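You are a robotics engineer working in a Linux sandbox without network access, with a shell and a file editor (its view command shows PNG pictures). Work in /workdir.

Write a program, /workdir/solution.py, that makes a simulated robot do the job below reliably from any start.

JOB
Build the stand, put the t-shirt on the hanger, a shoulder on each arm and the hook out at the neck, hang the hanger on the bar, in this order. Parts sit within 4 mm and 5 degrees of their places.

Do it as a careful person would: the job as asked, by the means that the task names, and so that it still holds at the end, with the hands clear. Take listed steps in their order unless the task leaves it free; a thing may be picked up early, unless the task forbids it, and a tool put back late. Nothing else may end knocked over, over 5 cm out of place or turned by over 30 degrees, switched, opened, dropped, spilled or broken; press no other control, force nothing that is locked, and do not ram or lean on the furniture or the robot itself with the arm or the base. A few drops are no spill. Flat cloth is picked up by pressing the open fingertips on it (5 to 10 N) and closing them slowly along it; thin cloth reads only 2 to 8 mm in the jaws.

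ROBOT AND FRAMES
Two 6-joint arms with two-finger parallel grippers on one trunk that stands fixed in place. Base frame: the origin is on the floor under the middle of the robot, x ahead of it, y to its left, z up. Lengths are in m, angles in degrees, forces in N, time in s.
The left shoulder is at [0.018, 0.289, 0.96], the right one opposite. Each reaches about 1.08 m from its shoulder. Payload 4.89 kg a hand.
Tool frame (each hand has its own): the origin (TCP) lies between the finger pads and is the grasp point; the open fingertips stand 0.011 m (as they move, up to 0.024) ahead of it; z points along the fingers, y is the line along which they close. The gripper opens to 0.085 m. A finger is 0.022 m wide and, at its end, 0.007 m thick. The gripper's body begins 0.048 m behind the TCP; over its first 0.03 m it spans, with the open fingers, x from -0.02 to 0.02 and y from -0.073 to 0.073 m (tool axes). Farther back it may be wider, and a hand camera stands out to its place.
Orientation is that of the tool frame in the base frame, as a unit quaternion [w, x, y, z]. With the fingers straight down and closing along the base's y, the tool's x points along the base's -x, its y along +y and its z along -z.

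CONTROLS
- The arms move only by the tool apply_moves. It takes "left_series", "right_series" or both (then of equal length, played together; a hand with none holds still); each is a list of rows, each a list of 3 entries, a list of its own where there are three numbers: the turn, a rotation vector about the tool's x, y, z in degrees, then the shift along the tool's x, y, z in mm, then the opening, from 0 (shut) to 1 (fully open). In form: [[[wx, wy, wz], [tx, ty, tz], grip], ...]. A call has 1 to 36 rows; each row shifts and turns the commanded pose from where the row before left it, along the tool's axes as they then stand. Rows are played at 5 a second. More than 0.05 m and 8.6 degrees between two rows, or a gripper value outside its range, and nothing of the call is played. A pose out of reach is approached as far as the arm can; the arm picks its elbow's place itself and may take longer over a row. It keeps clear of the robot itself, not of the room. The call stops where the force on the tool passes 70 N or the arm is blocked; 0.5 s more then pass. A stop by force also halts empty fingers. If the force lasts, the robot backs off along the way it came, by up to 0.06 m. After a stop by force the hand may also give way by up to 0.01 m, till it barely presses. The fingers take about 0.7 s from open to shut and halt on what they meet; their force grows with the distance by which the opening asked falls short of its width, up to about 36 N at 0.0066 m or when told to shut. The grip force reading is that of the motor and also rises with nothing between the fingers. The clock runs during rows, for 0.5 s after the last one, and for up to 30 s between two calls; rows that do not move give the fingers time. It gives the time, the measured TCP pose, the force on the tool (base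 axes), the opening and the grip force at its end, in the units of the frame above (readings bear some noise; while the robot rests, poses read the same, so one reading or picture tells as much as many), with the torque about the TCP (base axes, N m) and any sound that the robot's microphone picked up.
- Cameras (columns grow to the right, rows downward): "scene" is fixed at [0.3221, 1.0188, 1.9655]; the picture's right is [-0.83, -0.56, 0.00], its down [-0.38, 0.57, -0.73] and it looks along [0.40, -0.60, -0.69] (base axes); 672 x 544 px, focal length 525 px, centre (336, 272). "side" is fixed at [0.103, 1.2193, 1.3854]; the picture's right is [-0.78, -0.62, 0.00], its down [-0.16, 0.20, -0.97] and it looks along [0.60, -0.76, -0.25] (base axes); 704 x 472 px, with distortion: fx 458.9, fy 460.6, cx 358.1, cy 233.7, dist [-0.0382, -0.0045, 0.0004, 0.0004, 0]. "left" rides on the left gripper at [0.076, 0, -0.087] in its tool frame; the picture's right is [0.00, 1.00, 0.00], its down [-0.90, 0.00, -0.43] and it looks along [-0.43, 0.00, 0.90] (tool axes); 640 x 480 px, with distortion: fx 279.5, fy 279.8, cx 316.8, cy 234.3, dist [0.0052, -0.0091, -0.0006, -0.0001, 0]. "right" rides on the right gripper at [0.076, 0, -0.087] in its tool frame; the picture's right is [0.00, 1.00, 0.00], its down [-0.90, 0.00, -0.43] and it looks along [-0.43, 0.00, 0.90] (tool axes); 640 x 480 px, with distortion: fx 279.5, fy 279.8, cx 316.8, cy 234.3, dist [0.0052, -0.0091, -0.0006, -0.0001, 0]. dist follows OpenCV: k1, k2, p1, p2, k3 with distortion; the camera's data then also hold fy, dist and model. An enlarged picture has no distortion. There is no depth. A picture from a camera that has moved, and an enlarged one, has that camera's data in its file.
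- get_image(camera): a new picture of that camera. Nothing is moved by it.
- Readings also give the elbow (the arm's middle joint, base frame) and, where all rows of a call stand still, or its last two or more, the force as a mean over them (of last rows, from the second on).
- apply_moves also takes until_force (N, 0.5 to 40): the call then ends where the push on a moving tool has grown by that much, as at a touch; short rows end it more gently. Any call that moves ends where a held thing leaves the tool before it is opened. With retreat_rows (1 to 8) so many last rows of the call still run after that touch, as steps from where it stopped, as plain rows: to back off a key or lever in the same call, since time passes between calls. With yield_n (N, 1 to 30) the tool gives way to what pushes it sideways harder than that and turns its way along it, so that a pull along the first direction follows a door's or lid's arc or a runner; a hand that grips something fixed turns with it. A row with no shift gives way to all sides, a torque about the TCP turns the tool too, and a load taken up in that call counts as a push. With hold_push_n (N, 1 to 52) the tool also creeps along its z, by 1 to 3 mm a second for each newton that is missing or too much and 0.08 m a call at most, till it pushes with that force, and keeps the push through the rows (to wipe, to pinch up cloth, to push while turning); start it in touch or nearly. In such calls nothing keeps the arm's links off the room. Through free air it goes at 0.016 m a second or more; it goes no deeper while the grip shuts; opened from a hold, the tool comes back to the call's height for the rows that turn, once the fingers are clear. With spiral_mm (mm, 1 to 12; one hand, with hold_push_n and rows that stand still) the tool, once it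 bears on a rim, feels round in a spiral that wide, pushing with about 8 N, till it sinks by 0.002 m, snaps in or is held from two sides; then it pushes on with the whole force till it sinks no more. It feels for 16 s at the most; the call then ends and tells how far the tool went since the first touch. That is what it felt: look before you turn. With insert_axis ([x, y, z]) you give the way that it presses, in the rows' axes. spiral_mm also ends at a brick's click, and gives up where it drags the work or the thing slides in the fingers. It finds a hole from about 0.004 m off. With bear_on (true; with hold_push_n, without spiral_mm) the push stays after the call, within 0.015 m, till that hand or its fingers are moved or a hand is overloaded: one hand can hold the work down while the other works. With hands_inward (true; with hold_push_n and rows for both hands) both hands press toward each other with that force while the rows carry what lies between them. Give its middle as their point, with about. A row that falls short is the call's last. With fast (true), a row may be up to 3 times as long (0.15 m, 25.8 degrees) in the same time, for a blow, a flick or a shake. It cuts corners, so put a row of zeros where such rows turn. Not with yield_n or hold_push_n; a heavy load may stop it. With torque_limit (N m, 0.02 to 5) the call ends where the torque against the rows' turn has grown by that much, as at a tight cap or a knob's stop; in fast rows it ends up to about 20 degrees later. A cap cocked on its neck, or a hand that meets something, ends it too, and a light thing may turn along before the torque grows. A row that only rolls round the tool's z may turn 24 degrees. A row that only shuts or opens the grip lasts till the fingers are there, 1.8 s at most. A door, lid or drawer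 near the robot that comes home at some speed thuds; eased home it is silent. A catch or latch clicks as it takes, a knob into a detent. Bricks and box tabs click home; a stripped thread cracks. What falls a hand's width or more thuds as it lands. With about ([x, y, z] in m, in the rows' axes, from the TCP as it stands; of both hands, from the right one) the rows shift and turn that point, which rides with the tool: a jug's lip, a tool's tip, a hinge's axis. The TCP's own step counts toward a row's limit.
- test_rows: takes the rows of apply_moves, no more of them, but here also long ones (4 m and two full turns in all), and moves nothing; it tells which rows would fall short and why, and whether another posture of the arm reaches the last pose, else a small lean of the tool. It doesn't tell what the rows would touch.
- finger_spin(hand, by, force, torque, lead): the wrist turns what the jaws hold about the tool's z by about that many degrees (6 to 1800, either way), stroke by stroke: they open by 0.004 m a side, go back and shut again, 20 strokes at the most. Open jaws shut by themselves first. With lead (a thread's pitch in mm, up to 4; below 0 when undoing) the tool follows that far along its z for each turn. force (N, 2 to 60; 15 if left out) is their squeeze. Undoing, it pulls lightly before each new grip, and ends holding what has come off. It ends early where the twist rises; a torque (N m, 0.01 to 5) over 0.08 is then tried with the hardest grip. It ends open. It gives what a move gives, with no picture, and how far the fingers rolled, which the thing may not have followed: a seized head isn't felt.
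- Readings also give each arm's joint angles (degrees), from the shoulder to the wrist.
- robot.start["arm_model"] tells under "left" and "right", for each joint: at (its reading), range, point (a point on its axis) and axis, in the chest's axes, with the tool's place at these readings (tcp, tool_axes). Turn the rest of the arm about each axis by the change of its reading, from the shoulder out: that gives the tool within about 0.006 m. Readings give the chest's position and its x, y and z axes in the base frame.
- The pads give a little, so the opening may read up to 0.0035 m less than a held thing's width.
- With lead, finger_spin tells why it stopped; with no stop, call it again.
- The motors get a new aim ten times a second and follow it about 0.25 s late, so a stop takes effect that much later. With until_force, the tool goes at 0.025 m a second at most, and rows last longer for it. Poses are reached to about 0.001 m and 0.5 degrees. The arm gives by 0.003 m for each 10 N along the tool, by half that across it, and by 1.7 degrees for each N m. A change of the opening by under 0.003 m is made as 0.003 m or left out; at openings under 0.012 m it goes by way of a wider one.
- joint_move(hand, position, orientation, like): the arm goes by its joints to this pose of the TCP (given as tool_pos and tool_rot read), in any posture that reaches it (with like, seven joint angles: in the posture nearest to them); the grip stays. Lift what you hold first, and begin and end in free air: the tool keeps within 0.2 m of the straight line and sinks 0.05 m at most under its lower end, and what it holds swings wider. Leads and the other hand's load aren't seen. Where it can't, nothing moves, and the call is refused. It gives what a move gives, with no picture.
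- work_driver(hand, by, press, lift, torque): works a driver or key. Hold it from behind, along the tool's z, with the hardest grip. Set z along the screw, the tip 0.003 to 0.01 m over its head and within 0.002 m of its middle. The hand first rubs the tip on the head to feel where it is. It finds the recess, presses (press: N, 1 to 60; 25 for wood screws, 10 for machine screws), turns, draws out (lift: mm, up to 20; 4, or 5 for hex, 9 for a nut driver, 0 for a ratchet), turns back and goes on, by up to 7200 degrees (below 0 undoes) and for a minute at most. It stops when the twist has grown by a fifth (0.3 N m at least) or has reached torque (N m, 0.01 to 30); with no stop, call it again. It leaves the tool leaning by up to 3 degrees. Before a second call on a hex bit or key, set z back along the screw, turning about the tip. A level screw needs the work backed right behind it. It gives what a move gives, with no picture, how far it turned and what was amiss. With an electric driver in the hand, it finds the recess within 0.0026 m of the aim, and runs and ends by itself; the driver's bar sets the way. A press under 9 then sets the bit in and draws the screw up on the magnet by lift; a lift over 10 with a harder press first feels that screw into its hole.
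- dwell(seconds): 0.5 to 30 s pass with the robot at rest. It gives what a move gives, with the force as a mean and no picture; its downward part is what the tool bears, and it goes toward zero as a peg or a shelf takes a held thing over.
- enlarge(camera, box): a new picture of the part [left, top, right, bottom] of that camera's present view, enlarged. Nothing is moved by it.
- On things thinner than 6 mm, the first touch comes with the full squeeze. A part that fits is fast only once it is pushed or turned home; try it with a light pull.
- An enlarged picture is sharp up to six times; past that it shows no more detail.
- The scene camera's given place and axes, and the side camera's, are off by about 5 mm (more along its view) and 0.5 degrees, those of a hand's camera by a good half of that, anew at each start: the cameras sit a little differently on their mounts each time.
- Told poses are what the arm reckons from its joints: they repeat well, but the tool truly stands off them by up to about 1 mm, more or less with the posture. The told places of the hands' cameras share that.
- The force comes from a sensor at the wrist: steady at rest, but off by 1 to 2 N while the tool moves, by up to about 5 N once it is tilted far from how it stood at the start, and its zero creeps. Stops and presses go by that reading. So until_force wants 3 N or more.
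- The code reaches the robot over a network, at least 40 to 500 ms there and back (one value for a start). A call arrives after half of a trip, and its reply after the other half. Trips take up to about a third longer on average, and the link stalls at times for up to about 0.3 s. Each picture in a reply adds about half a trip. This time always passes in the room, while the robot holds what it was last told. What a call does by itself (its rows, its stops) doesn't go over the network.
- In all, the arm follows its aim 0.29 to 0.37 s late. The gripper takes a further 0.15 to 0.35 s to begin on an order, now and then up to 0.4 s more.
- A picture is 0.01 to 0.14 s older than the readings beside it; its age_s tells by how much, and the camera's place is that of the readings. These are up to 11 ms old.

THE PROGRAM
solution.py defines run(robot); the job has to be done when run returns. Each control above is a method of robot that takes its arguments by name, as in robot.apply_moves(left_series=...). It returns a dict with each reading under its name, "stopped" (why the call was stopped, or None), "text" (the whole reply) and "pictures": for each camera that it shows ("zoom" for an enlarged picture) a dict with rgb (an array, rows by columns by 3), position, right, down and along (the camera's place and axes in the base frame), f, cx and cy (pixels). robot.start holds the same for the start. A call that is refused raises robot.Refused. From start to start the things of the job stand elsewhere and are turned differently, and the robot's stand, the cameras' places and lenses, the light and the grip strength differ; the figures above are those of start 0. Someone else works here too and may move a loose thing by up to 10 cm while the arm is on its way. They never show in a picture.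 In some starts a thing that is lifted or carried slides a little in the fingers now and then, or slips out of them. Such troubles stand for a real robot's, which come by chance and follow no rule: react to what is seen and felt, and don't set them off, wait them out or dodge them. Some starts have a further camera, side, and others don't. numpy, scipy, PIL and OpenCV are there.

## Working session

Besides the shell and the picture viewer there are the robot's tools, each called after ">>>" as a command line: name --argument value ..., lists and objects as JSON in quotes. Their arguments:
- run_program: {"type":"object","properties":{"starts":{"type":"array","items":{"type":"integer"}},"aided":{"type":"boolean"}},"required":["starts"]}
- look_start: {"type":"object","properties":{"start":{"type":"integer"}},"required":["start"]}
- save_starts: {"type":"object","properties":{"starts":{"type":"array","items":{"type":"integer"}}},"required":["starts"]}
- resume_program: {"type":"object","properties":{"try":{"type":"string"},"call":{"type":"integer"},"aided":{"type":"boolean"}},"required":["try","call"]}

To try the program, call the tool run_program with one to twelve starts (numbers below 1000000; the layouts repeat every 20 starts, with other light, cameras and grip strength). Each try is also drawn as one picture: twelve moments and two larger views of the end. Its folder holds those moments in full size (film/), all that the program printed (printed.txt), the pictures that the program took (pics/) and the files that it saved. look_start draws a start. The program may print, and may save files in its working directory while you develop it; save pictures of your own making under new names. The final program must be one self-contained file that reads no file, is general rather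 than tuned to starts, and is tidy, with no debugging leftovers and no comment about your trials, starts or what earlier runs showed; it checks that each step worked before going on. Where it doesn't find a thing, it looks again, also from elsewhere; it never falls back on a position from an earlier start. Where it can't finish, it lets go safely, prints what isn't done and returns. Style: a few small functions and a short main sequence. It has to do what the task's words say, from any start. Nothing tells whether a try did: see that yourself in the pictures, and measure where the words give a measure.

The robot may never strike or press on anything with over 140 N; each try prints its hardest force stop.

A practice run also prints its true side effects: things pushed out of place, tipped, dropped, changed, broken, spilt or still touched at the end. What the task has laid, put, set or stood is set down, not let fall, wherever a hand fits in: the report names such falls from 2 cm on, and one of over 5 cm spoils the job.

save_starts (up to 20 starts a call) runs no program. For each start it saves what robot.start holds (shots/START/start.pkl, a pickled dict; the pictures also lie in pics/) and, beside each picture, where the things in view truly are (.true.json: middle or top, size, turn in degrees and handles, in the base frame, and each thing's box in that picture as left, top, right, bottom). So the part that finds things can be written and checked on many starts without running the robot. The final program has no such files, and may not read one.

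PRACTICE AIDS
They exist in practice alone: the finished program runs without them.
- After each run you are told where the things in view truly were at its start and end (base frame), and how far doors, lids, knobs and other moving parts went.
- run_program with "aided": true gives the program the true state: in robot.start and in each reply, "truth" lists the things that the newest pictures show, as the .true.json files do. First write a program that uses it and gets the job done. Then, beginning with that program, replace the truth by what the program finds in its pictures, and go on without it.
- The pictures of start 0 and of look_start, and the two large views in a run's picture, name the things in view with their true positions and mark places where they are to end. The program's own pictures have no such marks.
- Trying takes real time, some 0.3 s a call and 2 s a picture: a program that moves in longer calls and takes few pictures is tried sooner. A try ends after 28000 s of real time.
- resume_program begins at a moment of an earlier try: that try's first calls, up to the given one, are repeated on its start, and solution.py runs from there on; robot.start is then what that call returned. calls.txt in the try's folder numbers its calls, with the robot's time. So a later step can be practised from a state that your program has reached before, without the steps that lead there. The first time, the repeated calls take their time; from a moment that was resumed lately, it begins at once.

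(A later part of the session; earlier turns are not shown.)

```bash
cd /workdir && cat src/h_hold.py src/j_shirt.py
```

```text
# ---------------------------------------------------------------- picking, passing and setting down

WIDTH = {'tube': 0.016, 'joiner': 0.025, 'hook': 0.027, 'head': 0.025, 'bar': 0.016, 'knob': 0.025, 'hanger': 0.005}
ROUND = ('tube', 'joiner', 'head', 'knob')
MEETING_PLACE = np.array([0.66, 0, 1.12])


def grip(point, yaw, lean, roll=0, short=0.004):
    """A tool pose in a part's frame, with the pads' middle a little short of a point."""
    G = tool(point, yaw, lean, roll)
    return shifted(G, -short * G[:3, 2])


def side_grips(kind, hand):
    """Grips from the side, as they are needed high on a post."""
    if kind == 'tube':
        return [grip(s * Z, 0, lean, roll) for lean, roll in ((60, 0), (75, 0), (90, 0), (75, 180), (90, 180))
                for s in (0.125, 0.145, 0.11, 0.165, 0.185, 0.205, 0.225)]
    if kind == 'hook':
        return [grip([0.033, 0, 0.004], -SIDE[hand] * yaw, 90, -90 * SIDE[hand]) for yaw in (90, 100, 80)]
    if kind == 'bar':
        return [grip([0.16, 0, 0.008], yaw, 90, 90) for yaw in (-100, -110, -120)]
    return [grip({'joiner': 0.055, 'head': 0.015, 'knob': 0.016}[kind] * Z, 0, lean) for lean in (90, 105, 75)]


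def top_grips(kind):
    if kind == 'hook':
        return [frame(0.007 * Z, turn(X, over)) @ grip([x, 0, 0.001], yaw, lean)
                for over in (0, 180) for x in (0, 0.032) for yaw, lean in ((0, 20), (180, -20), (0, 0), (180, 0), (0, 35))]
    if kind == 'bar':
        return [grip([x, 0, 0.008], yaw, lean) for x in (0, 0.04, -0.04) for lean in (0, 20) for yaw in (0, 180)]
    return [grip({'joiner': 0.057, 'head': 0.045, 'knob': 0.02}[kind] * Z, 0, lean)
            for lean in {'tube': (), 'joiner': (40, 50), 'head': (15, 30), 'knob': (45,)}[kind]]


def likenesses(part, hand):
    """The poses in which a part looks the same."""
    poses = [part.pose]
    if part.kind in ('tube', 'joiner'):
        poses.append(part.pose @ frame(SOLIDS[part.kind][0][1], turn(Y, 180) @ turn(Z, 180)))
    if part.kind == 'bar':
        poses.append(part.pose @ frame(0 * Z, turn(Z, 180)))
    if part.kind in ROUND and abs(part.pose[2, 2]) > 0.9:
        foot = min(poses, key=lambda T: T[2, 3])[:3, 3]
        poses = [frame(foot, turn(Z, outward(hand, foot) + yaw)) for yaw in (0, 15, -15, 30, -30, 50, -50, 70, -70, 90, -90)]
    return poses


def above_table(T):
    """A tool pose drawn back along the fingers till their tips clear the table."""
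    lack = TABLE + 0.0005 - (T[2, 3] + 0.024 * T[2, 2] - 0.011 * abs(T[2, 0]) - 0.022 * abs(T[2, 1]))
    return shifted(T, max(lack, 0) * T[:3, 2] / T[2, 2])


def opening_for(kind):
    return (WIDTH[kind] + (0.014 if kind in LONG else 0.022)) / SPAN


def holds(rig, hand):
    """Whether the part is still in the hand; forgets it if not."""
    if rig.held[hand] and rig.gap(hand) < 0.003:
        rig.held[hand] = None
    return bool(rig.held[hand])


def held_pose(rig, hand):
    return rig.pose(hand) @ rig.held[hand].pose


def let_go(rig, hand, away=None):
    rig.jaws(hand, min(1, (rig.gap(hand) + 0.02) / SPAN), 2)
    rig.held[hand] = None
    if away is not None:
        rig.go(hand, shifted(rig.pose(hand), away), step=0.025)


def back_off(rig, hand, distance=0.07):
    let_go(rig, hand, -distance * rig.pose(hand)[:3, 2])


def close_on(rig, hand, kind, T):
    """Shuts the jaws on a part that stands at T."""
    if not 0.003 < rig.jaws(hand, 0, 1) < WIDTH[kind] + 0.004:
        back_off(rig, hand)
        raise Failed(f'the {hand} hand missed the {kind}')
    if kind in ROUND:
        T = T @ frame(0 * Z, turn(Z, yaw_of(rig.pose(hand)[:3, 2] @ T[:3, :3])))
    rig.held[hand] = Part(kind, np.linalg.inv(rig.pose(hand)) @ T)


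def pickups(rig, part, hand):
    """(ease, part pose, grip) of the ways in which a hand can take a part where it lies."""
    room = Room(rig, hand, gap=opening_for(part.kind) * SPAN, beside=NOTHING, without=[part, 'shirt'])
    for G, P in product(side_grips(part.kind, hand) + top_grips(part.kind), likenesses(part, hand)):
        T = P @ G
        if T[2, 2] < -0.6 and abs(T[2, 1]) < 0.1:
            T = above_table(T)
            if (ease := room.ease(T, shifted(T, 0.08 * Z))) > 0:
                yield ease, P, np.linalg.inv(P) @ T


def pick(rig, hand, part, P, G):
    T = P @ G
    above = shifted(T, 0.08 * (Z - T[2, 1] * T[:3, 1]))
    travel(rig, hand, above, opening_for(part.kind))
    if rig.go(hand, T, step=0.005, options=dict(until_force=6)) and rig.pose(hand)[2, 3] > T[2, 3] + 0.004:
        rig.go(hand, above)
        raise Failed(f'something is in the way to the {part.kind}')
    close_on(rig, hand, part.kind, P)
    rig.loose.remove(part)
    if rig.go(hand, shifted(T, 0.09 * Z), step=0.02) or not holds(rig, hand):
        raise Failed(f'the {part.kind} slipped')


def meetings(rig, giver, kind, G, wanted):
    """(ease, giver's pose, taker's pose) of the ways to pass a part held by grip G to one of the wanted grips."""
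    taker = OTHER[giver]
    for G2, b, a in product(wanted, (35, 20, 50, 0), (35, 50, 20, 65) if kind in ROUND else (None,)):
        if kind == 'tube' and abs(G2[2, 3] - G[2, 3]) < 0.05:
            continue
        spin = -SIDE[taker] * b - yaw_of(G2[:3, 2])
        place = MEETING_PLACE - G2[2, 3] * Z
        over = turn(G2[:3, 2], 180 if G[2, 2] > 0.6 else 0)
        giving = frame(place, turn(Z, spin if a is None else -SIDE[giver] * a) @ over) @ G
        taking = frame(place, turn(Z, spin) @ over) @ G2
        if slack(q := joints_for(giver, giving)) > 8:
            room = Room(rig, taker, gap=0.04, beside=arm_balls(giver, q, WIDTH[kind], NOTHING))
            if (ease := room.ease(taking, shifted(taking, -0.07 * taking[:3, 2]))) > 0:
                yield ease, giving, taking


def take_over(rig, taker, T):
    """The taker grips, at the pose T, the part that the other hand holds."""
    part = rig.held[OTHER[taker]]
    travel(rig, taker, shifted(T, -0.07 * T[:3, 2]), 0.45)
    if not holds(rig, OTHER[taker]) or rig.go(taker, T, step=0.005, options=dict(until_force=8)):
        rig.go(taker, shifted(T, -0.07 * T[:3, 2]))
        raise Failed(f'the {part.kind} is not where the {taker} hand reached for it')
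    close_on(rig, taker, part.kind, rig.pose(OTHER[taker]) @ part.pose)


def hand_over(rig, giver, giving, taking):
    park(rig, OTHER[giver])
    travel(rig, giver, giving)
    take_over(rig, OTHER[giver], taking)
    back_off(rig, giver, 0.08)
    park(rig, giver)


def set_down(rig, hand):
    """Puts the held part on a free spot of the table that both hands reach."""
    kind, G = rig.held[hand].kind, np.linalg.inv(rig.held[hand].pose)
    park(rig, OTHER[hand])
    room = Room(rig, hand, gap=WIDTH[kind] + 0.022, load=NOTHING)
    ahead = (rig.sockets['left'][0] + rig.sockets['right'][0]) / 2

    def rate(P):
        balls = Part(kind, P).balls()
        free = min(distances(balls, room.things).min() / 0.06, (balls[:, 0].min() - ahead + 0.3) / 0.02)
        return min(free, room.ease(above_table(P @ G), shifted(P @ G, 0.08 * Z))) if free > 0 else 0

    spots = product(RESTS[kind], (0, 0.06, -0.06, 0.12, -0.12, 0.2, -0.2), (0.22, 0.17, 0.26), (0, 30, -30, 60, -60, 90, -90, 135, -135, 180))
    poses = (frame([ahead - back, y, TABLE], turn(Z, outward(hand, [ahead - back, y, 0]) + yaw)) @ rest for rest, y, back, yaw in spots)
    P = choose((shifted(P, (P[:3, 3] - middle_of(kind, P)) * [1, 1, 0]) for P in poses if (P @ G)[2, 2] < -0.5), rate, f'no room to set the {kind} down')
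    travel(rig, hand, shifted(P @ G, 0.08 * Z))
    rig.go(hand, shifted(P @ G, 0.02 * Z), step=0.02)
    rig.go(hand, shifted(P @ G, -0.01 * Z), step=0.002, options=dict(until_force=4))
    let_go(rig, hand, 0.09 * Z)
    rig.loose.append(Part(kind, P))


# ---------------------------------------------------------------- spreading the shirt

SLEEVE_UP = tool([0.6, 0.24, 1.4], -20, 15, 28)
NECK_LEVEL = SLEEVE_UP[:3, 3] + [0.002, 0.008, -0.317]  # under the held sleeve, as high as the neck hangs
FINGERTIP, COLLAR_HEIGHT = 0.024, 0.05
# Headings and offsets of the jaws: beside the edge of an open neck, or right into a narrow one.
PINCHES = [(122, [0, 0, 0]), (148, [0.005, -0.008, 0.008]), (135, [0, -0.004, 0.012]), (115, [-0.005, 0.002, 0.002])]


def has_cloth(rig, hand):
    return 0.0005 < rig.gap(hand) < 0.012


def bench(rig):
    """Where the collar is laid down: x runs toward the hem, y toward the sleeve that the left hand holds."""
    B = rail(rig)
    return frame([B[0, 3] - 0.3, 0.02, TABLE], turn(Z, -8) @ B[:3, :3])


def sleeve_in(pics, near):
    """The corner of the cloth that lies nearest to the left hand."""
    view = TopView(pics, [*near[:2], 0.733], (0.3, 0.3), 0.002)
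    cloth = ndimage.binary_opening(ndimage.binary_closing(view.share['purple'] > 0.9, iterations=2), iterations=3)
    labels, count = ndimage.label(cloth)
    sizes = np.bincount(labels.ravel())[1:] * view.pixel ** 2
    if not count or sizes.max() < 0.012:
        raise Failed('the shirt is not in sight')
    heap = view.point(np.argwhere(labels == 1 + sizes.argmax())[:, ::-1])
    reach = heap @ heading(135)
    return heap[reach > reach.max() - 0.008].mean(0) + [-0.002, 0.008, 0]


def hoist_sleeve(rig, attempt):
    """Pinches the tip of the sleeve and draws it up till the shirt hangs free."""
    if rig.sleeve is None:
        survey(rig, attempt)
    if rig.sleeve is None:
        raise Failed('the shirt is not in sight')
    near, rig.sleeve, rig.fixed['shirt'] = rig.sleeve, None, NOTHING
    spots = near - 0.07 * Y, near + 0.07 * Y
    rig.sleeve = sleeve_in([look_at(rig, 'left', spot, 0.9, from_above('left', spot, 0.36)) for spot in spots], near + [0.08, -0.07, 0])
    T = tool([*rig.sleeve[:2], TABLE + FINGERTIP], 135)
    travel(rig, 'right', neck_view(75), 1)
    travel(rig, 'left', shifted(T, 0.1 * Z), 0.6)
    rig.go('left', [shifted(T, 0.02 * Z), T], step=0.03)
    rig.jaws('left', 0, 1)
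    if has_cloth(rig, 'left'):
        rig.go('left', [shifted(T, 0.256 * Z), tool(SLEEVE_UP[:3, 3] + 0.12 * Y, 45, 8), SLEEVE_UP], step=0.048, swing=8.5, rest=8)
    if not has_cloth(rig, 'left'):
        let_go(rig, 'left', 0.1 * Z)
        raise Failed('the left hand has no hold of the sleeve')


def put_sleeve_down(rig):
    """Lets the hanging shirt down on the table and draws the sleeve out to the left, where it can be taken anew."""
    x = bench(rig)[0, 3]
    way = [tool([x + 0.08, 0.3, 1.3], 20, 8), tool([x + 0.1, 0.36, 0.95], 90), tool([x + 0.04, 0.62, TABLE + 0.035], 135)]
    rig.go('left', way, step=0.048, swing=8.5)
    rig.sleeve = way[-1][:3, 3]
    let_go(rig, 'left', 0.1 * Z)


def neck_view(yaw):
    return sighting(NECK_LEVEL - 0.055 * Y, 0.24, yaw, 90, 0, 25)


def cloth_on(pic, grid):
    """Which points of a grid a picture shows as cloth, and how bright."""
    pixels = project(pic, grid)
    r, g, b = np.moveaxis(cv2.GaussianBlur(sample(pic['rgb'].astype(np.float32), pixels), (0, 0), 1), -1, 0)
    return (r > 1.35 * g) & (b > 0.88 * g - 3) & (sample(pic['clear'], pixels) > 0.99), r


def lip_in(pic, spots):
    """For each of the spots at the neck's level, how clearly a picture shows the right edge of a dark, slanting slit there."""
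    middle = NECK_LEVEL - 0.055 * Y
    ahead, toward = middle - pic['position'], spots - pic['position']
    across = unit(np.cross(ahead, Z))
    down, right = np.mgrid[-12:13, -130:130][..., None] / 1000
    darkness = []
    for slant in np.arange(-0.2, 0.9, 0.15):
        cloth, red = cloth_on(pic, middle + (right + slant * down) * across - down * Z)
        darkness.append((cloth * np.log(np.clip(np.median(np.r_[red[cloth], 1]) / (red + 1), 1, 4))).mean(0))
    edges = ndimage.correlate1d(darkness, [0.15, 0.2, 0.3, 0.35, 0, -0.45, -0.35, -0.2, 0]).max(0)
    return np.interp((toward @ across) * (ahead @ ahead) / (toward @ ahead), right[0, :, 0], edges)


def find_neck(rig):
    """The middle of the collar's back edge; None if it is hidden."""
    spots = NECK_LEVEL + np.array([radius * heading(yaw) for radius in np.arange(0.03, 0.09, 0.001) for yaw in range(-170, -10)])
    scores = []
    for yaw in (75, 50, 25):
        rig.go('right', neck_view(yaw), step=0.048, swing=8.5, grips={'right': 1})
        scores.append(lip_in(rig.picture('right'), spots))
    best = np.sum(scores, 0).argmax()
    return spots[best] if np.median(scores, 0)[best] > 0.6 else None


def face_neck(rig):
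    """Turns the hanging shirt till its neck faces the right hand; returns where the neck is."""
    for search in (60, -120, 60):
        neck = find_neck(rig)
        off = search if neck is None else -82 - yaw_of(neck - NECK_LEVEL)
        if abs(off) <= 35:
            return neck
        roll = yaw_of(rig.pose('left')[:3, 0] @ SLEEVE_UP[:3, :3]) - off
        rig.go('left', SLEEVE_UP @ frame(0 * Z, turn(Z, np.clip(roll, -110, 70))), swing=8.5, rest=10)
    raise Failed('the neck is not in sight')


def pinch_collar(rig, neck, yaw, offset):
    """Puts one finger into the neck, slides it down toward the shoulder seam and shuts the jaws on the collar's back.

    Tells whether they hold a single layer."""
    T = tool(neck, yaw_of(neck - NECK_LEVEL) + yaw, 90, -22) @ frame(offset)
    way = [0, 0, -0.006], [0, -0.012, -0.004], [0.004, -0.013, 0.01], [0.035, -0.014, 0.01]
    rig.go('right', [T @ frame(-0.085 * Z), T @ frame(-0.05 * Z)], step=0.048, grips={'right': 0.27})
    rig.go('right', [T @ frame(p) for p in way], step=0.015)
    if rig.jaws('right', 0, 1) <= 0.0022 and has_cloth(rig, 'right'):
        return True
    let_go(rig, 'right', -0.12 * T[:3, 2])
    return False


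def collar_up(rig):
    return bench(rig) @ tool([0, 0, COLLAR_HEIGHT + FINGERTIP], 90, 45)


def lay_down(rig):
    """Lays the shirt on its front, with the neck toward the robot, and lets go of the sleeve."""
    span = np.linalg.norm((rig.pose('left') - rig.pose('right'))[:3, 3]) - 0.012
    wide, W = np.sqrt(span ** 2 - 0.1 ** 2) - 0.01, bench(rig)
    way = [(0.155, 0.52, 0), (0.19, 0.36, 0), (0.185, 0.245, 0), (0.09, 0.11 + COLLAR_HEIGHT, 0.4), (0, COLLAR_HEIGHT, 1)]
    left = [W @ tool([x + 0.08 * f, wide, FINGERTIP + max(z - 0.1 * (1 - f), 0.03)], -25, 30, 30 - 60 * f) for x, z, f in way]
    right = [W @ tool([x, 0, FINGERTIP + z], 70 + 20 * f, 45 - 15 * f) for x, z, f in way]
    rig.move(step=0.048, swing=8.5, rest=3, left=[shifted(blend(rig.pose('left'), left[0], 0.4), [0, 0.04, 0.03]), left[0]],
             right=[blend(rig.pose('right'), right[0], 0.5), right[0]])
    if not has_cloth(rig, 'right') or rig.move(step=0.03, left=left[1:] + left[-1:], right=right[1:] + [collar_up(rig)]):
        raise Failed('the shirt slipped')
    rig.sleeve = left[-1][:3, 3]
    rig.jaws('left', 0.6, 1)
    rig.go('left', shifted(left[-1], [-0.03, 0.04, 0.1]), step=0.048)


def open_neck(rig, attempt):
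    """Gets the shirt to lie on its front, with the back of its collar held up by the right hand."""
    retry(rig, hoist_sleeve, 3)
    try:
        if not any(pinch_collar(rig, face_neck(rig), *pinch) for pinch in PINCHES):
            raise Failed('the right hand missed the collar')
        lay_down(rig)
    except Failed:
        let_go(rig, 'right', [-0.03, -0.12, 0.1])
        put_sleeve_down(rig)
        raise
```

```bash
cd /workdir && cat src/i_stand.py
```

```text
# ---------------------------------------------------------------- building the stand

class Joint:
    """Where a part goes on a post: the heights of the mouth that it enters and of its seat, and the mouth's shape."""

    def __init__(self, kind, mouth, seat, shape):
        self.kind, self.mouth, self.seat, self.shape = kind, mouth, seat, shape


TUBE_END = [rod(-0.04, 0, 0.008)]
JOINTS = [Joint('tube', SOCKET_TOP, 0.732, [rod(0, 0.0001, 0.00845), rod(-0.03, 0, 0.0143)]),
          Joint('joiner', 1.067, 1.032, TUBE_END),
          Joint('tube', 1.108, 1.073, [rod(0, 0.0001, 0.00845), rod(-0.04, 0, 0.0125)]),
          Joint('hook', 1.408, 1.108, TUBE_END),
          Joint('head', 1.408, 1.372, TUBE_END)]
BAR_JOINT = Joint('bar', 1.444, 1.415, [rod(-0.029, 0, 0.004), rod(-0.05, -0.029, 0.0125)])
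KNOB_JOINT = Joint('knob', 1.444, 1.431, [rod(-0.013, 0, 0.004), rod(-0.029, -0.013, 0.0135), rod(-0.013, -0.029, 0.0135)])
HOVER, BAR_HEIGHT = 0.035, 1.424
GIVE = 0.0005  # how far a level hand gives for each N
BAR_GIVE = 0.008  # how far the bar's far eye gives in the grip for each N m
SPRING_BACK = 0.015  # how far the posts bend at the top before their joints give
PECKS = [0 * X] + [0.002 * heading(a) for a in (0, 180, 60, 240, 120, 300)]


def on_post(rig, hand, height):
    return np.r_[rig.sockets[hand][:2], height]


def seatings(rig, hand, joint, G):
    """(ease, pose at the mouth) of the ways in which a hand can seat a part that it holds by grip G."""
    room = Room(rig, hand, gap=0.045, load=NOTHING, beside=NOTHING, without=[hand, 'bar'])
    mouth = on_post(rig, hand, joint.mouth)
    if joint.kind in ROUND:
        yaws = [outward(hand, mouth) - SIDE[hand] * yaw for yaw in (0, -12, 12, -25, 25, -40, 40)]
    else:
        yaws = [yaw_of(rig.sockets[hand] - rig.sockets[OTHER[hand]])]
    for yaw in yaws:
        P = frame(mouth - (0.2 * heading(yaw) if joint is BAR_JOINT else 0), turn(Z, yaw))
        if (ease := room.ease(shifted(P @ G, 0.025 * Z), shifted(P @ G, (joint.seat - joint.mouth) * Z))) > 0:
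            yield ease, P


def easiest(ways):
    """The first of (ease, ...) tuples with room to spare, else the easiest; (0,) if there is none."""
    return choose(iter_chain(ways, [(0.0,)]), lambda way: way[0] + 1e-9, '')


def passing(rig, giver, joint, G):
    taker = OTHER[giver]
    wanted = (G2 for G2 in side_grips(joint.kind, taker) if easiest(seatings(rig, taker, joint, G2))[0] > 0.3)
    return easiest(meetings(rig, giver, joint.kind, G, wanted))


def plans(rig, joint, server):
    """(ease, hand, part, part pose, grip) of the ways to get a part into the server's hand."""
    for hand in (server, OTHER[server]):
        onward = {}
        for part in sorted((p for p in rig.loose if p.kind == joint.kind), key=lambda p: -p.middle[1] * (1 if p.kind == 'tube' else SIDE[hand])):
            for ease, P, G in pickups(rig, part, hand):
                key = G.round(3).tobytes()
                if key not in onward:
                    onward[key] = (easiest(seatings(rig, hand, joint, G)) if hand == server else passing(rig, hand, joint, G))[0]
                yield min(ease, onward[key] + 0.01 * ease), hand, part, P, G


def fetch(rig, joint, server):
    """Picks up a part for the joint, after a fresh look at it; returns the hand that has it."""
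    seen, last = [], []
    for attempt in range(9):
        ease, *plan = easiest(plans(rig, joint, server))
        unseen = [part for part in rig.loose if part.kind == joint.kind and part not in seen]
        if not ease and not unseen:
            survey(rig, attempt)
            continue
        hand, part = plan[:2] if ease else (HANDS[int(unseen[0].middle[1] < 0)], unseen[0])
        park(rig, OTHER[hand])
        if ease and part in last and np.linalg.norm(part.middle - looked) < 0.025:
            pick(rig, *plan)
            return hand
        looked, last = part.middle, inspect(rig, hand, part)
        seen += last
    raise Failed(f'no {joint.kind} is to be had')


def bring(rig, joint, server):
    """Gets a part into the server's hand, held so that it can be seated; returns its pose at the mouth."""
    for _ in range(5):
        hand = next((h for h in HANDS if holds(rig, h)), None) or fetch(rig, joint, server)
        G = np.linalg.inv(rig.held[hand].pose)
        ease, *poses = easiest(seatings(rig, hand, joint, G))
        if hand == server and ease:
            return poses[0]
        ease, *poses = passing(rig, hand, joint, G) if hand != server else (0,)
        if ease:
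            hand_over(rig, hand, *poses)
        else:
            set_down(rig, hand)
    raise Failed(f'the {server} hand gets no good hold of the {joint.kind}')


def views_of(rig, hand, point, count):
    """Pictures of a point from different sides: by this hand's camera if it shows the point, and by the other hand's."""
    other, own = OTHER[hand], camera_at(rig, hand, rig.pose(hand))
    pics = [zoom_on(rig, hand, point, 0.15)] if in_view(own, point - 0.025 * Z) and in_view(own, point + 0.025 * Z) else []

    def likeness(way):
        return max([0.62] + [tool(point, *way)[:3, 2] @ unit(point - pic['position']) for pic in pics])

    while len(pics) < count:
        ways = sorted(product(varied(rig, 60, 70, 50, 40, 30, 20, 10) * SIDE[hand], (65, 80, 102, 52)), key=likeness)
        views = [(distance, *way, SIDE[other] * roll, off)
                 for way in ways if likeness(way) < 0.9 for distance, roll, off in product((0.3, 0.4), (0, 45, 90), (25, 12))]
        pics.append(look_at(rig, other, point, 0.17, views))
    return pics


def compare(rig, hand, post, joint, end, views=2):
    """The poses of a post's mouth and of the held part's end above it. Both come from the same pictures, whose errors cancel."""
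    mouth, lean = on_post(rig, post, joint.mouth), 0.015 + 0.045 * (joint.mouth - SOCKET_TOP)
    pics = views_of(rig, hand, (mouth + end[:3, 3]) / 2, views)
    return (locate(pics, frame(mouth), joint.shape, [lean, lean, 0.004], f'top of the {post} post')[:3, 3],
            locate(pics, end, ENDS[joint.kind], [0.03 if joint is BAR_JOINT else 0.014, 0.014, 0.012], joint.kind))


def forward(T):
    return heading(yaw_of(T[:3, 2]))


@contextmanager
def hovering(rig, hand, P):
    """Brings the held part from the front to just above the pose P, and draws the hand back afterwards."""
    T = shifted(P, HOVER * Z) @ np.linalg.inv(rig.held[hand].pose)
    park(rig, OTHER[hand])
    travel(rig, hand, shifted(T, -0.07 * forward(T)))
    try:
        if not holds(rig, hand) or rig.go(hand, T, step=0.02):
            raise Failed('the part slipped')
        yield
    finally:
        rig.go(hand, shifted(rig.pose(hand), -0.07 * forward(T)), step=0.025)


def feel_in(place, depth=0.01, force=4):
    """Pecks round a mouth till the part goes in. `place` moves it by an offset from there and returns its height."""
    for spot in PECKS:
        place(spot + 0.004 * Z, step=0.01)
        if place(spot - depth * Z, step=0.0012, options=dict(until_force=force)) < -0.62 * depth:
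            return spot
        place(spot + 0.004 * Z, step=0.01)
    place(HOVER * Z, step=0.01)
    raise Failed('the part does not go in')


def placer(rig, hand, P):
    G = np.linalg.inv(rig.held[hand].pose)

    def place(offset, **how):
        rig.go(hand, shifted(P, offset) @ G, **how)
        return (rig.pose(hand) @ np.linalg.inv(G))[2, 3] - P[2, 3]

    return place


def slide_home(rig, hand, place, way):
    """Lowers a part along `way` till it bears on its seat, and opens the jaws."""
    for force in (6, 14):
        place(way + 0.006 * Z, step=0.004, options=dict(until_force=force))
        above = place(way - 0.012 * Z, step=0.0012, options=dict(until_force=force)) - way[2]
        if above < 0.005 or not holds(rig, hand):
            break
    if holds(rig, hand) and not -0.01 < above < 0.02:
        place(HOVER * Z, step=0.01)
        raise Failed(f'the {rig.held[hand].kind} finds no seat')
    let_go(rig, hand)


def press_from_above(rig, hand, top):
    """Presses on a knob with the side of the shut fingers, harder each time; tells whether it snapped home."""
    T = tool(top + 0.011 * Z, yaw_of(rig.pose(hand)[:3, 2]), 90)
    rig.go(hand, shifted(T, 0.015 * Z - 0.07 * T[:3, 2]), rest=2, grips={hand: 0})
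    rig.go(hand, shifted(T, 0.015 * Z))
    for force in (40, 55):
        down = shifted(T, -(0.005 + force * GIVE) * Z)
        rig.go(hand, [down] * 4 + [shifted(T, 0.015 * Z)], step=0.003)
        if done := 'snap' in rig.now['text']:
            break
    rig.go(hand, [shifted(T, 0.02 * Z), shifted(T, 0.02 * Z - 0.07 * T[:3, 2])], step=0.02)
    return done


def enter(rig, hand, joint, P):
    """Lines the hovering part up with its mouth and starts it there; returns its pose at the mouth."""
    for _ in range(3):
        mouth, end = compare(rig, hand, hand, joint, held_pose(rig, hand))
        rig.held[hand] = Part(joint.kind, np.linalg.inv(rig.pose(hand)) @ end)
        P = frame(mouth, P[:3, :3])
        placer(rig, hand, P)(HOVER * Z, step=0.02)
        if np.linalg.norm((mouth - end[:3, 3])[:2]) < 0.007:
            park(rig, OTHER[hand])
            return shifted(P, feel_in(placer(rig, hand, P), 0.006 if joint is KNOB_JOINT else 0.01, 9 if joint.mouth == SOCKET_TOP else 4))
    raise Failed(f'the {joint.kind} does not line up')


def mount(rig, hand, joint):
    """Puts one part on a post."""
    P = bring(rig, joint, hand)
    with hovering(rig, hand, P):
        P = enter(rig, hand, joint, P)
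        if joint.mouth == SOCKET_TOP:
            rig.sockets[hand] = np.r_[P[:2, 3], SOCKET_TOP]
        way = on_post(rig, hand, P[2, 3] + joint.seat - joint.mouth) - P[:3, 3]
        slide_home(rig, hand, placer(rig, hand, P), way)
        if joint.kind == 'hook':
            rig.fixed[hand, 'hook'] = Part('hook', shifted(P, way)).balls()
    raise_post(rig, hand, max(rig.fixed[hand][-1, 2], joint.seat + max(b[2] for _, b, _ in SOLIDS[joint.kind])))


def mount_knob(rig, hand):
    P = bring(rig, KNOB_JOINT, hand)
    with hovering(rig, hand, P):
        upright = (P - enter(rig, hand, KNOB_JOINT, P))[:3, 3] * [1, 1, 0]
        if np.linalg.norm(upright) > 0.004:
            rig.go(hand, shifted(rig.pose(hand), upright), step=0.003, options=dict(until_force=5))
        rig.go(hand, shifted(rig.pose(hand), -0.04 * Z), step=0.0012, options=dict(until_force=30))
        done = 'snap' in rig.now['text']
        let_go(rig, hand, 0.015 * Z)
    if not done and not press_from_above(rig, hand, P[:3, 3] + 0.018 * Z):
        print(f'the {hand} knob did not click')
    raise_post(rig, hand, KNOB_JOINT.seat + 0.031)


def bar_between(left, right, up=Z):
    """The pose of the bar whose eyes are in line with two points, with the left eye's foot on the first."""
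    along = unit(left - right)
    across = unit(np.cross(up, along))
    return frame(left - 0.2 * along, np.column_stack([along, across, np.cross(along, across)]))


def measure_bar(rig):
    """Finds where along it the left hand holds the bar, and how its eyes are rolled."""
    travel(rig, 'left', frame(MEETING_PLACE + 0.15 * Z, turn(Z, 90)) @ np.linalg.inv(rig.held['left'].pose))
    eye = rig.held['left'].pose @ frame([0.2, 0, 0.008])
    eye = rig.pose('left') @ shifted(eye, -eye[1, 3] * Y)
    pic = zoom_on(rig, 'left', eye[:3, 3], 0.11)
    for play in (0.018, 0.002):
        _, eye = edge_fit(pic, eye, [rod(z, -z, 0.0135) for z in (0.008, -0.008)], [play * eye[:3, 0], 0.006 * eye[:3, 1]], [16 * eye[:3, 0]])
    rig.held['left'] = Part('bar', np.linalg.inv(rig.pose('left')) @ eye @ frame([-0.2, 0, -0.008]))


def far_eye_placer(rig, near, far):
    """As `placer`, for the bar's right eye over the pin `far`, while its left eye rides on the other pin at `near`."""
    G, free = np.linalg.inv(rig.held['left'].pose), rig.torque('left')

    def place(offset, **how):
        left, right = near + min(offset[2] + 0.01, 0) * Z, far + offset
        rig.go('left', bar_between(right + 0.4 * unit(left - right), right) @ G, swing=0.3, **how)
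        borne = (free - rig.torque('left')) @ unit(np.cross(left - right, Z))
        return placed(rig.pose('left') @ np.linalg.inv(G), -0.2 * X)[2] - far[2] + max(borne, 0) * BAR_GIVE

    return place


def mount_bar(rig):
    """Puts the bar's left eye on its pin, then the right one, and lowers the bar."""
    P = bring(rig, BAR_JOINT, 'left')
    measure_bar(rig)
    with hovering(rig, 'left', P @ frame(0.004 * Z, turn(Y, 1.2))):
        bar = held_pose(rig, 'left')
        near, left = compare(rig, 'left', 'left', BAR_JOINT, bar @ frame(0.2 * X), 1)
        far, right = compare(rig, 'left', 'right', BAR_JOINT, bar @ frame(-0.2 * X))
        bar = bar_between(left[:3, 3], right[:3, 3], bar[:3, 2] + right[:3, 2])
        far += placed(bar, -0.2 * X) - right[:3, 3]
        rig.held['left'] = Part('bar', np.linalg.inv(rig.pose('left')) @ bar)
        place = placer(rig, 'left', bar_between(near, far + 0.016 * Z))
        place(HOVER * Z, step=0.02, swing=1.5)
        near = near + feel_in(place) - 0.01 * Z
        try:
            lower = far_eye_placer(rig, near, far)
            slide_home(rig, 'left', lower, feel_in(lower, 0.007) + (BAR_JOINT.seat - BAR_JOINT.mouth) * Z)
        except Failed:
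            place(HOVER * Z, step=0.01, swing=1.5)
            raise
    rig.fixed['bar'] = chain(*(on_post(rig, h, BAR_HEIGHT) for h in HANDS), 0.02)


def steer(rig, hand, room, grips, poses):
    """Takes a mounted part at the first pose, by one of the grips, and leads it slowly through the others."""
    G = choose(grips, lambda G: room.ease(*(P @ G for P in poses)), f'the part is out of the {hand} hand\'s reach')
    travel(rig, hand, poses[0] @ G @ frame(-0.07 * Z), 0.5)
    rig.go(hand, poses[0] @ G, step=0.02)
    rig.jaws(hand, 0, 1)
    rig.go(hand, [P @ G for P in poses[1:]], step=0.0025, swing=2, rest=3)


def aim_hook(rig, hand):
    """Looks at a side hook from above and turns it on its post till it points outward. Tells whether it had to."""
    P = frame(on_post(rig, hand, JOINTS[3].seat + 0.001), turn(Z, yaw_of(rig.sockets[hand] - rig.sockets[OTHER[hand]])))
    views = [(distance, yaw * SIDE[hand], lean, 0, 20)
             for lean, distance, yaw in product((35, 45, 55), (0.26, 0.34), varied(rig, -15, -30, 0, 15, -45))]
    pic = look_at(rig, hand, placed(P, 0.025 * X), 0.15, views)
    score, seen = edge_fit(pic, P @ frame(0 * X, turn(Y, 6)), SOLIDS['hook'] + ENDS['hook'][:1], [0.016 * X, 0.014 * Y], [40 * Z])
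    off = wrap(yaw_of(seen[:3, 0]) - yaw_of(P[:3, 0]))
    if score < 0.4:
        raise Failed(f'the {hand} hook is not seen where it should be')
    if turned := abs(off) > 2.2:
        room, grips = Room(rig, hand, gap=0.04, without=[hand, (hand, 'hook')]), [shifted(G, -0.002 * Z) for G in side_grips('hook', hand)]
        steer(rig, hand, room, grips, [frame(seen[:3, 3], P[:3, :3] @ turn(Z, yaw)) for yaw in (off, 0)])
        back_off(rig, hand)
    return turned


def rail(rig):
    """The pose that the bar's middle has on upright posts, with y along the bar."""
    left, right = (on_post(rig, hand, BAR_HEIGHT) for hand in HANDS)
    return frame((left + right) / 2, turn(Z, yaw_of(left - right) - 90))


def measure_rail(rig):
    """The bar's pose, and how far it stands ahead of the sockets, if that is enough to matter."""
    B = rail(rig)
    views = [(distance, yaw, lean, 0, 25) for distance, lean, yaw in product((0.2, 0.26, 0.35), (140, 130, 120), varied(rig, -35, -45, -25, -55))]
    pic = look_at(rig, 'left', placed(B, 0.09 * Y), 0.28, views)
    score, B = edge_fit(pic, B, [rod(y * Y, (y + 0.035) * Y, 0.008) for y in np.linspace(-0.04, 0.135, 6)], [0.05 * B[:3, 0]], [6 * Z])
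    if score < 0.2:
        raise Failed('the bar is not seen where it should be')
    lean = (np.linalg.inv(rail(rig)) @ B)[0, 3]
    return B, lean if abs(lean) > 0.0035 else 0


def hold_upright(rig, B, lean):
    """The posts have play in their joints: takes the bar in the left hand and draws it over the sockets. Returns its pose there."""
    poses = [B @ frame(-x * X) for x in (0, lean + np.sign(lean) * SPRING_BACK, lean)]
    grips = [grip([0, 0.11, 0.0005], yaw, 90, 90) for yaw in (-20, -30, -10)]
    steer(rig, 'left', Room(rig, 'left', gap=0.045, without=['left', 'bar']), grips, poses)
    return poses[-1]


def straighten(rig):
    """Sets leaning posts upright. Tells whether it had to."""
    B, lean = measure_rail(rig)
    if lean:
        hold_upright(rig, B, lean)
        back_off(rig, 'left')
    return bool(lean)


def true_up(rig):
    """Goes over the hooks and the posts till all of them are found right."""
    for _ in range(6):
        doubt = False
        for step, *args in ((aim_hook, 'right'), (aim_hook, 'left'), (straighten,)):
            try:
                doubt |= step(rig, *args)
            except Failed as trouble:
                print(trouble)
                doubt = True
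        if not doubt:
            break
    for hand in HANDS:
        park(rig, hand)
    if doubt:
        raise Failed('the posts or the hooks are not true')


def persist(rig, step, *args):
    """Tries a step up to six times. After a failure it looks over the table anew; a part in hand is taken anew only after three."""
    def once(rig, attempt):
        in_hand = [hand for hand in HANDS if holds(rig, hand)]
        if attempt and (not in_hand or attempt == 2):
            survey(rig, attempt)
        if in_hand and attempt == 3:
            set_down(rig, in_hand[0])
        step(rig, *args)

    retry(rig, once, 6)


def build_stand(rig):
    for hand in HANDS:
        calibrate(rig, hand)
    retry(rig, survey, 3)
    for joint, hand in product(JOINTS, HANDS):
        persist(rig, mount, hand, joint)
    persist(rig, mount_bar)
    for hand in HANDS:
        persist(rig, mount_knob, hand)
    with suppress(Failed):
        true_up(rig)
```

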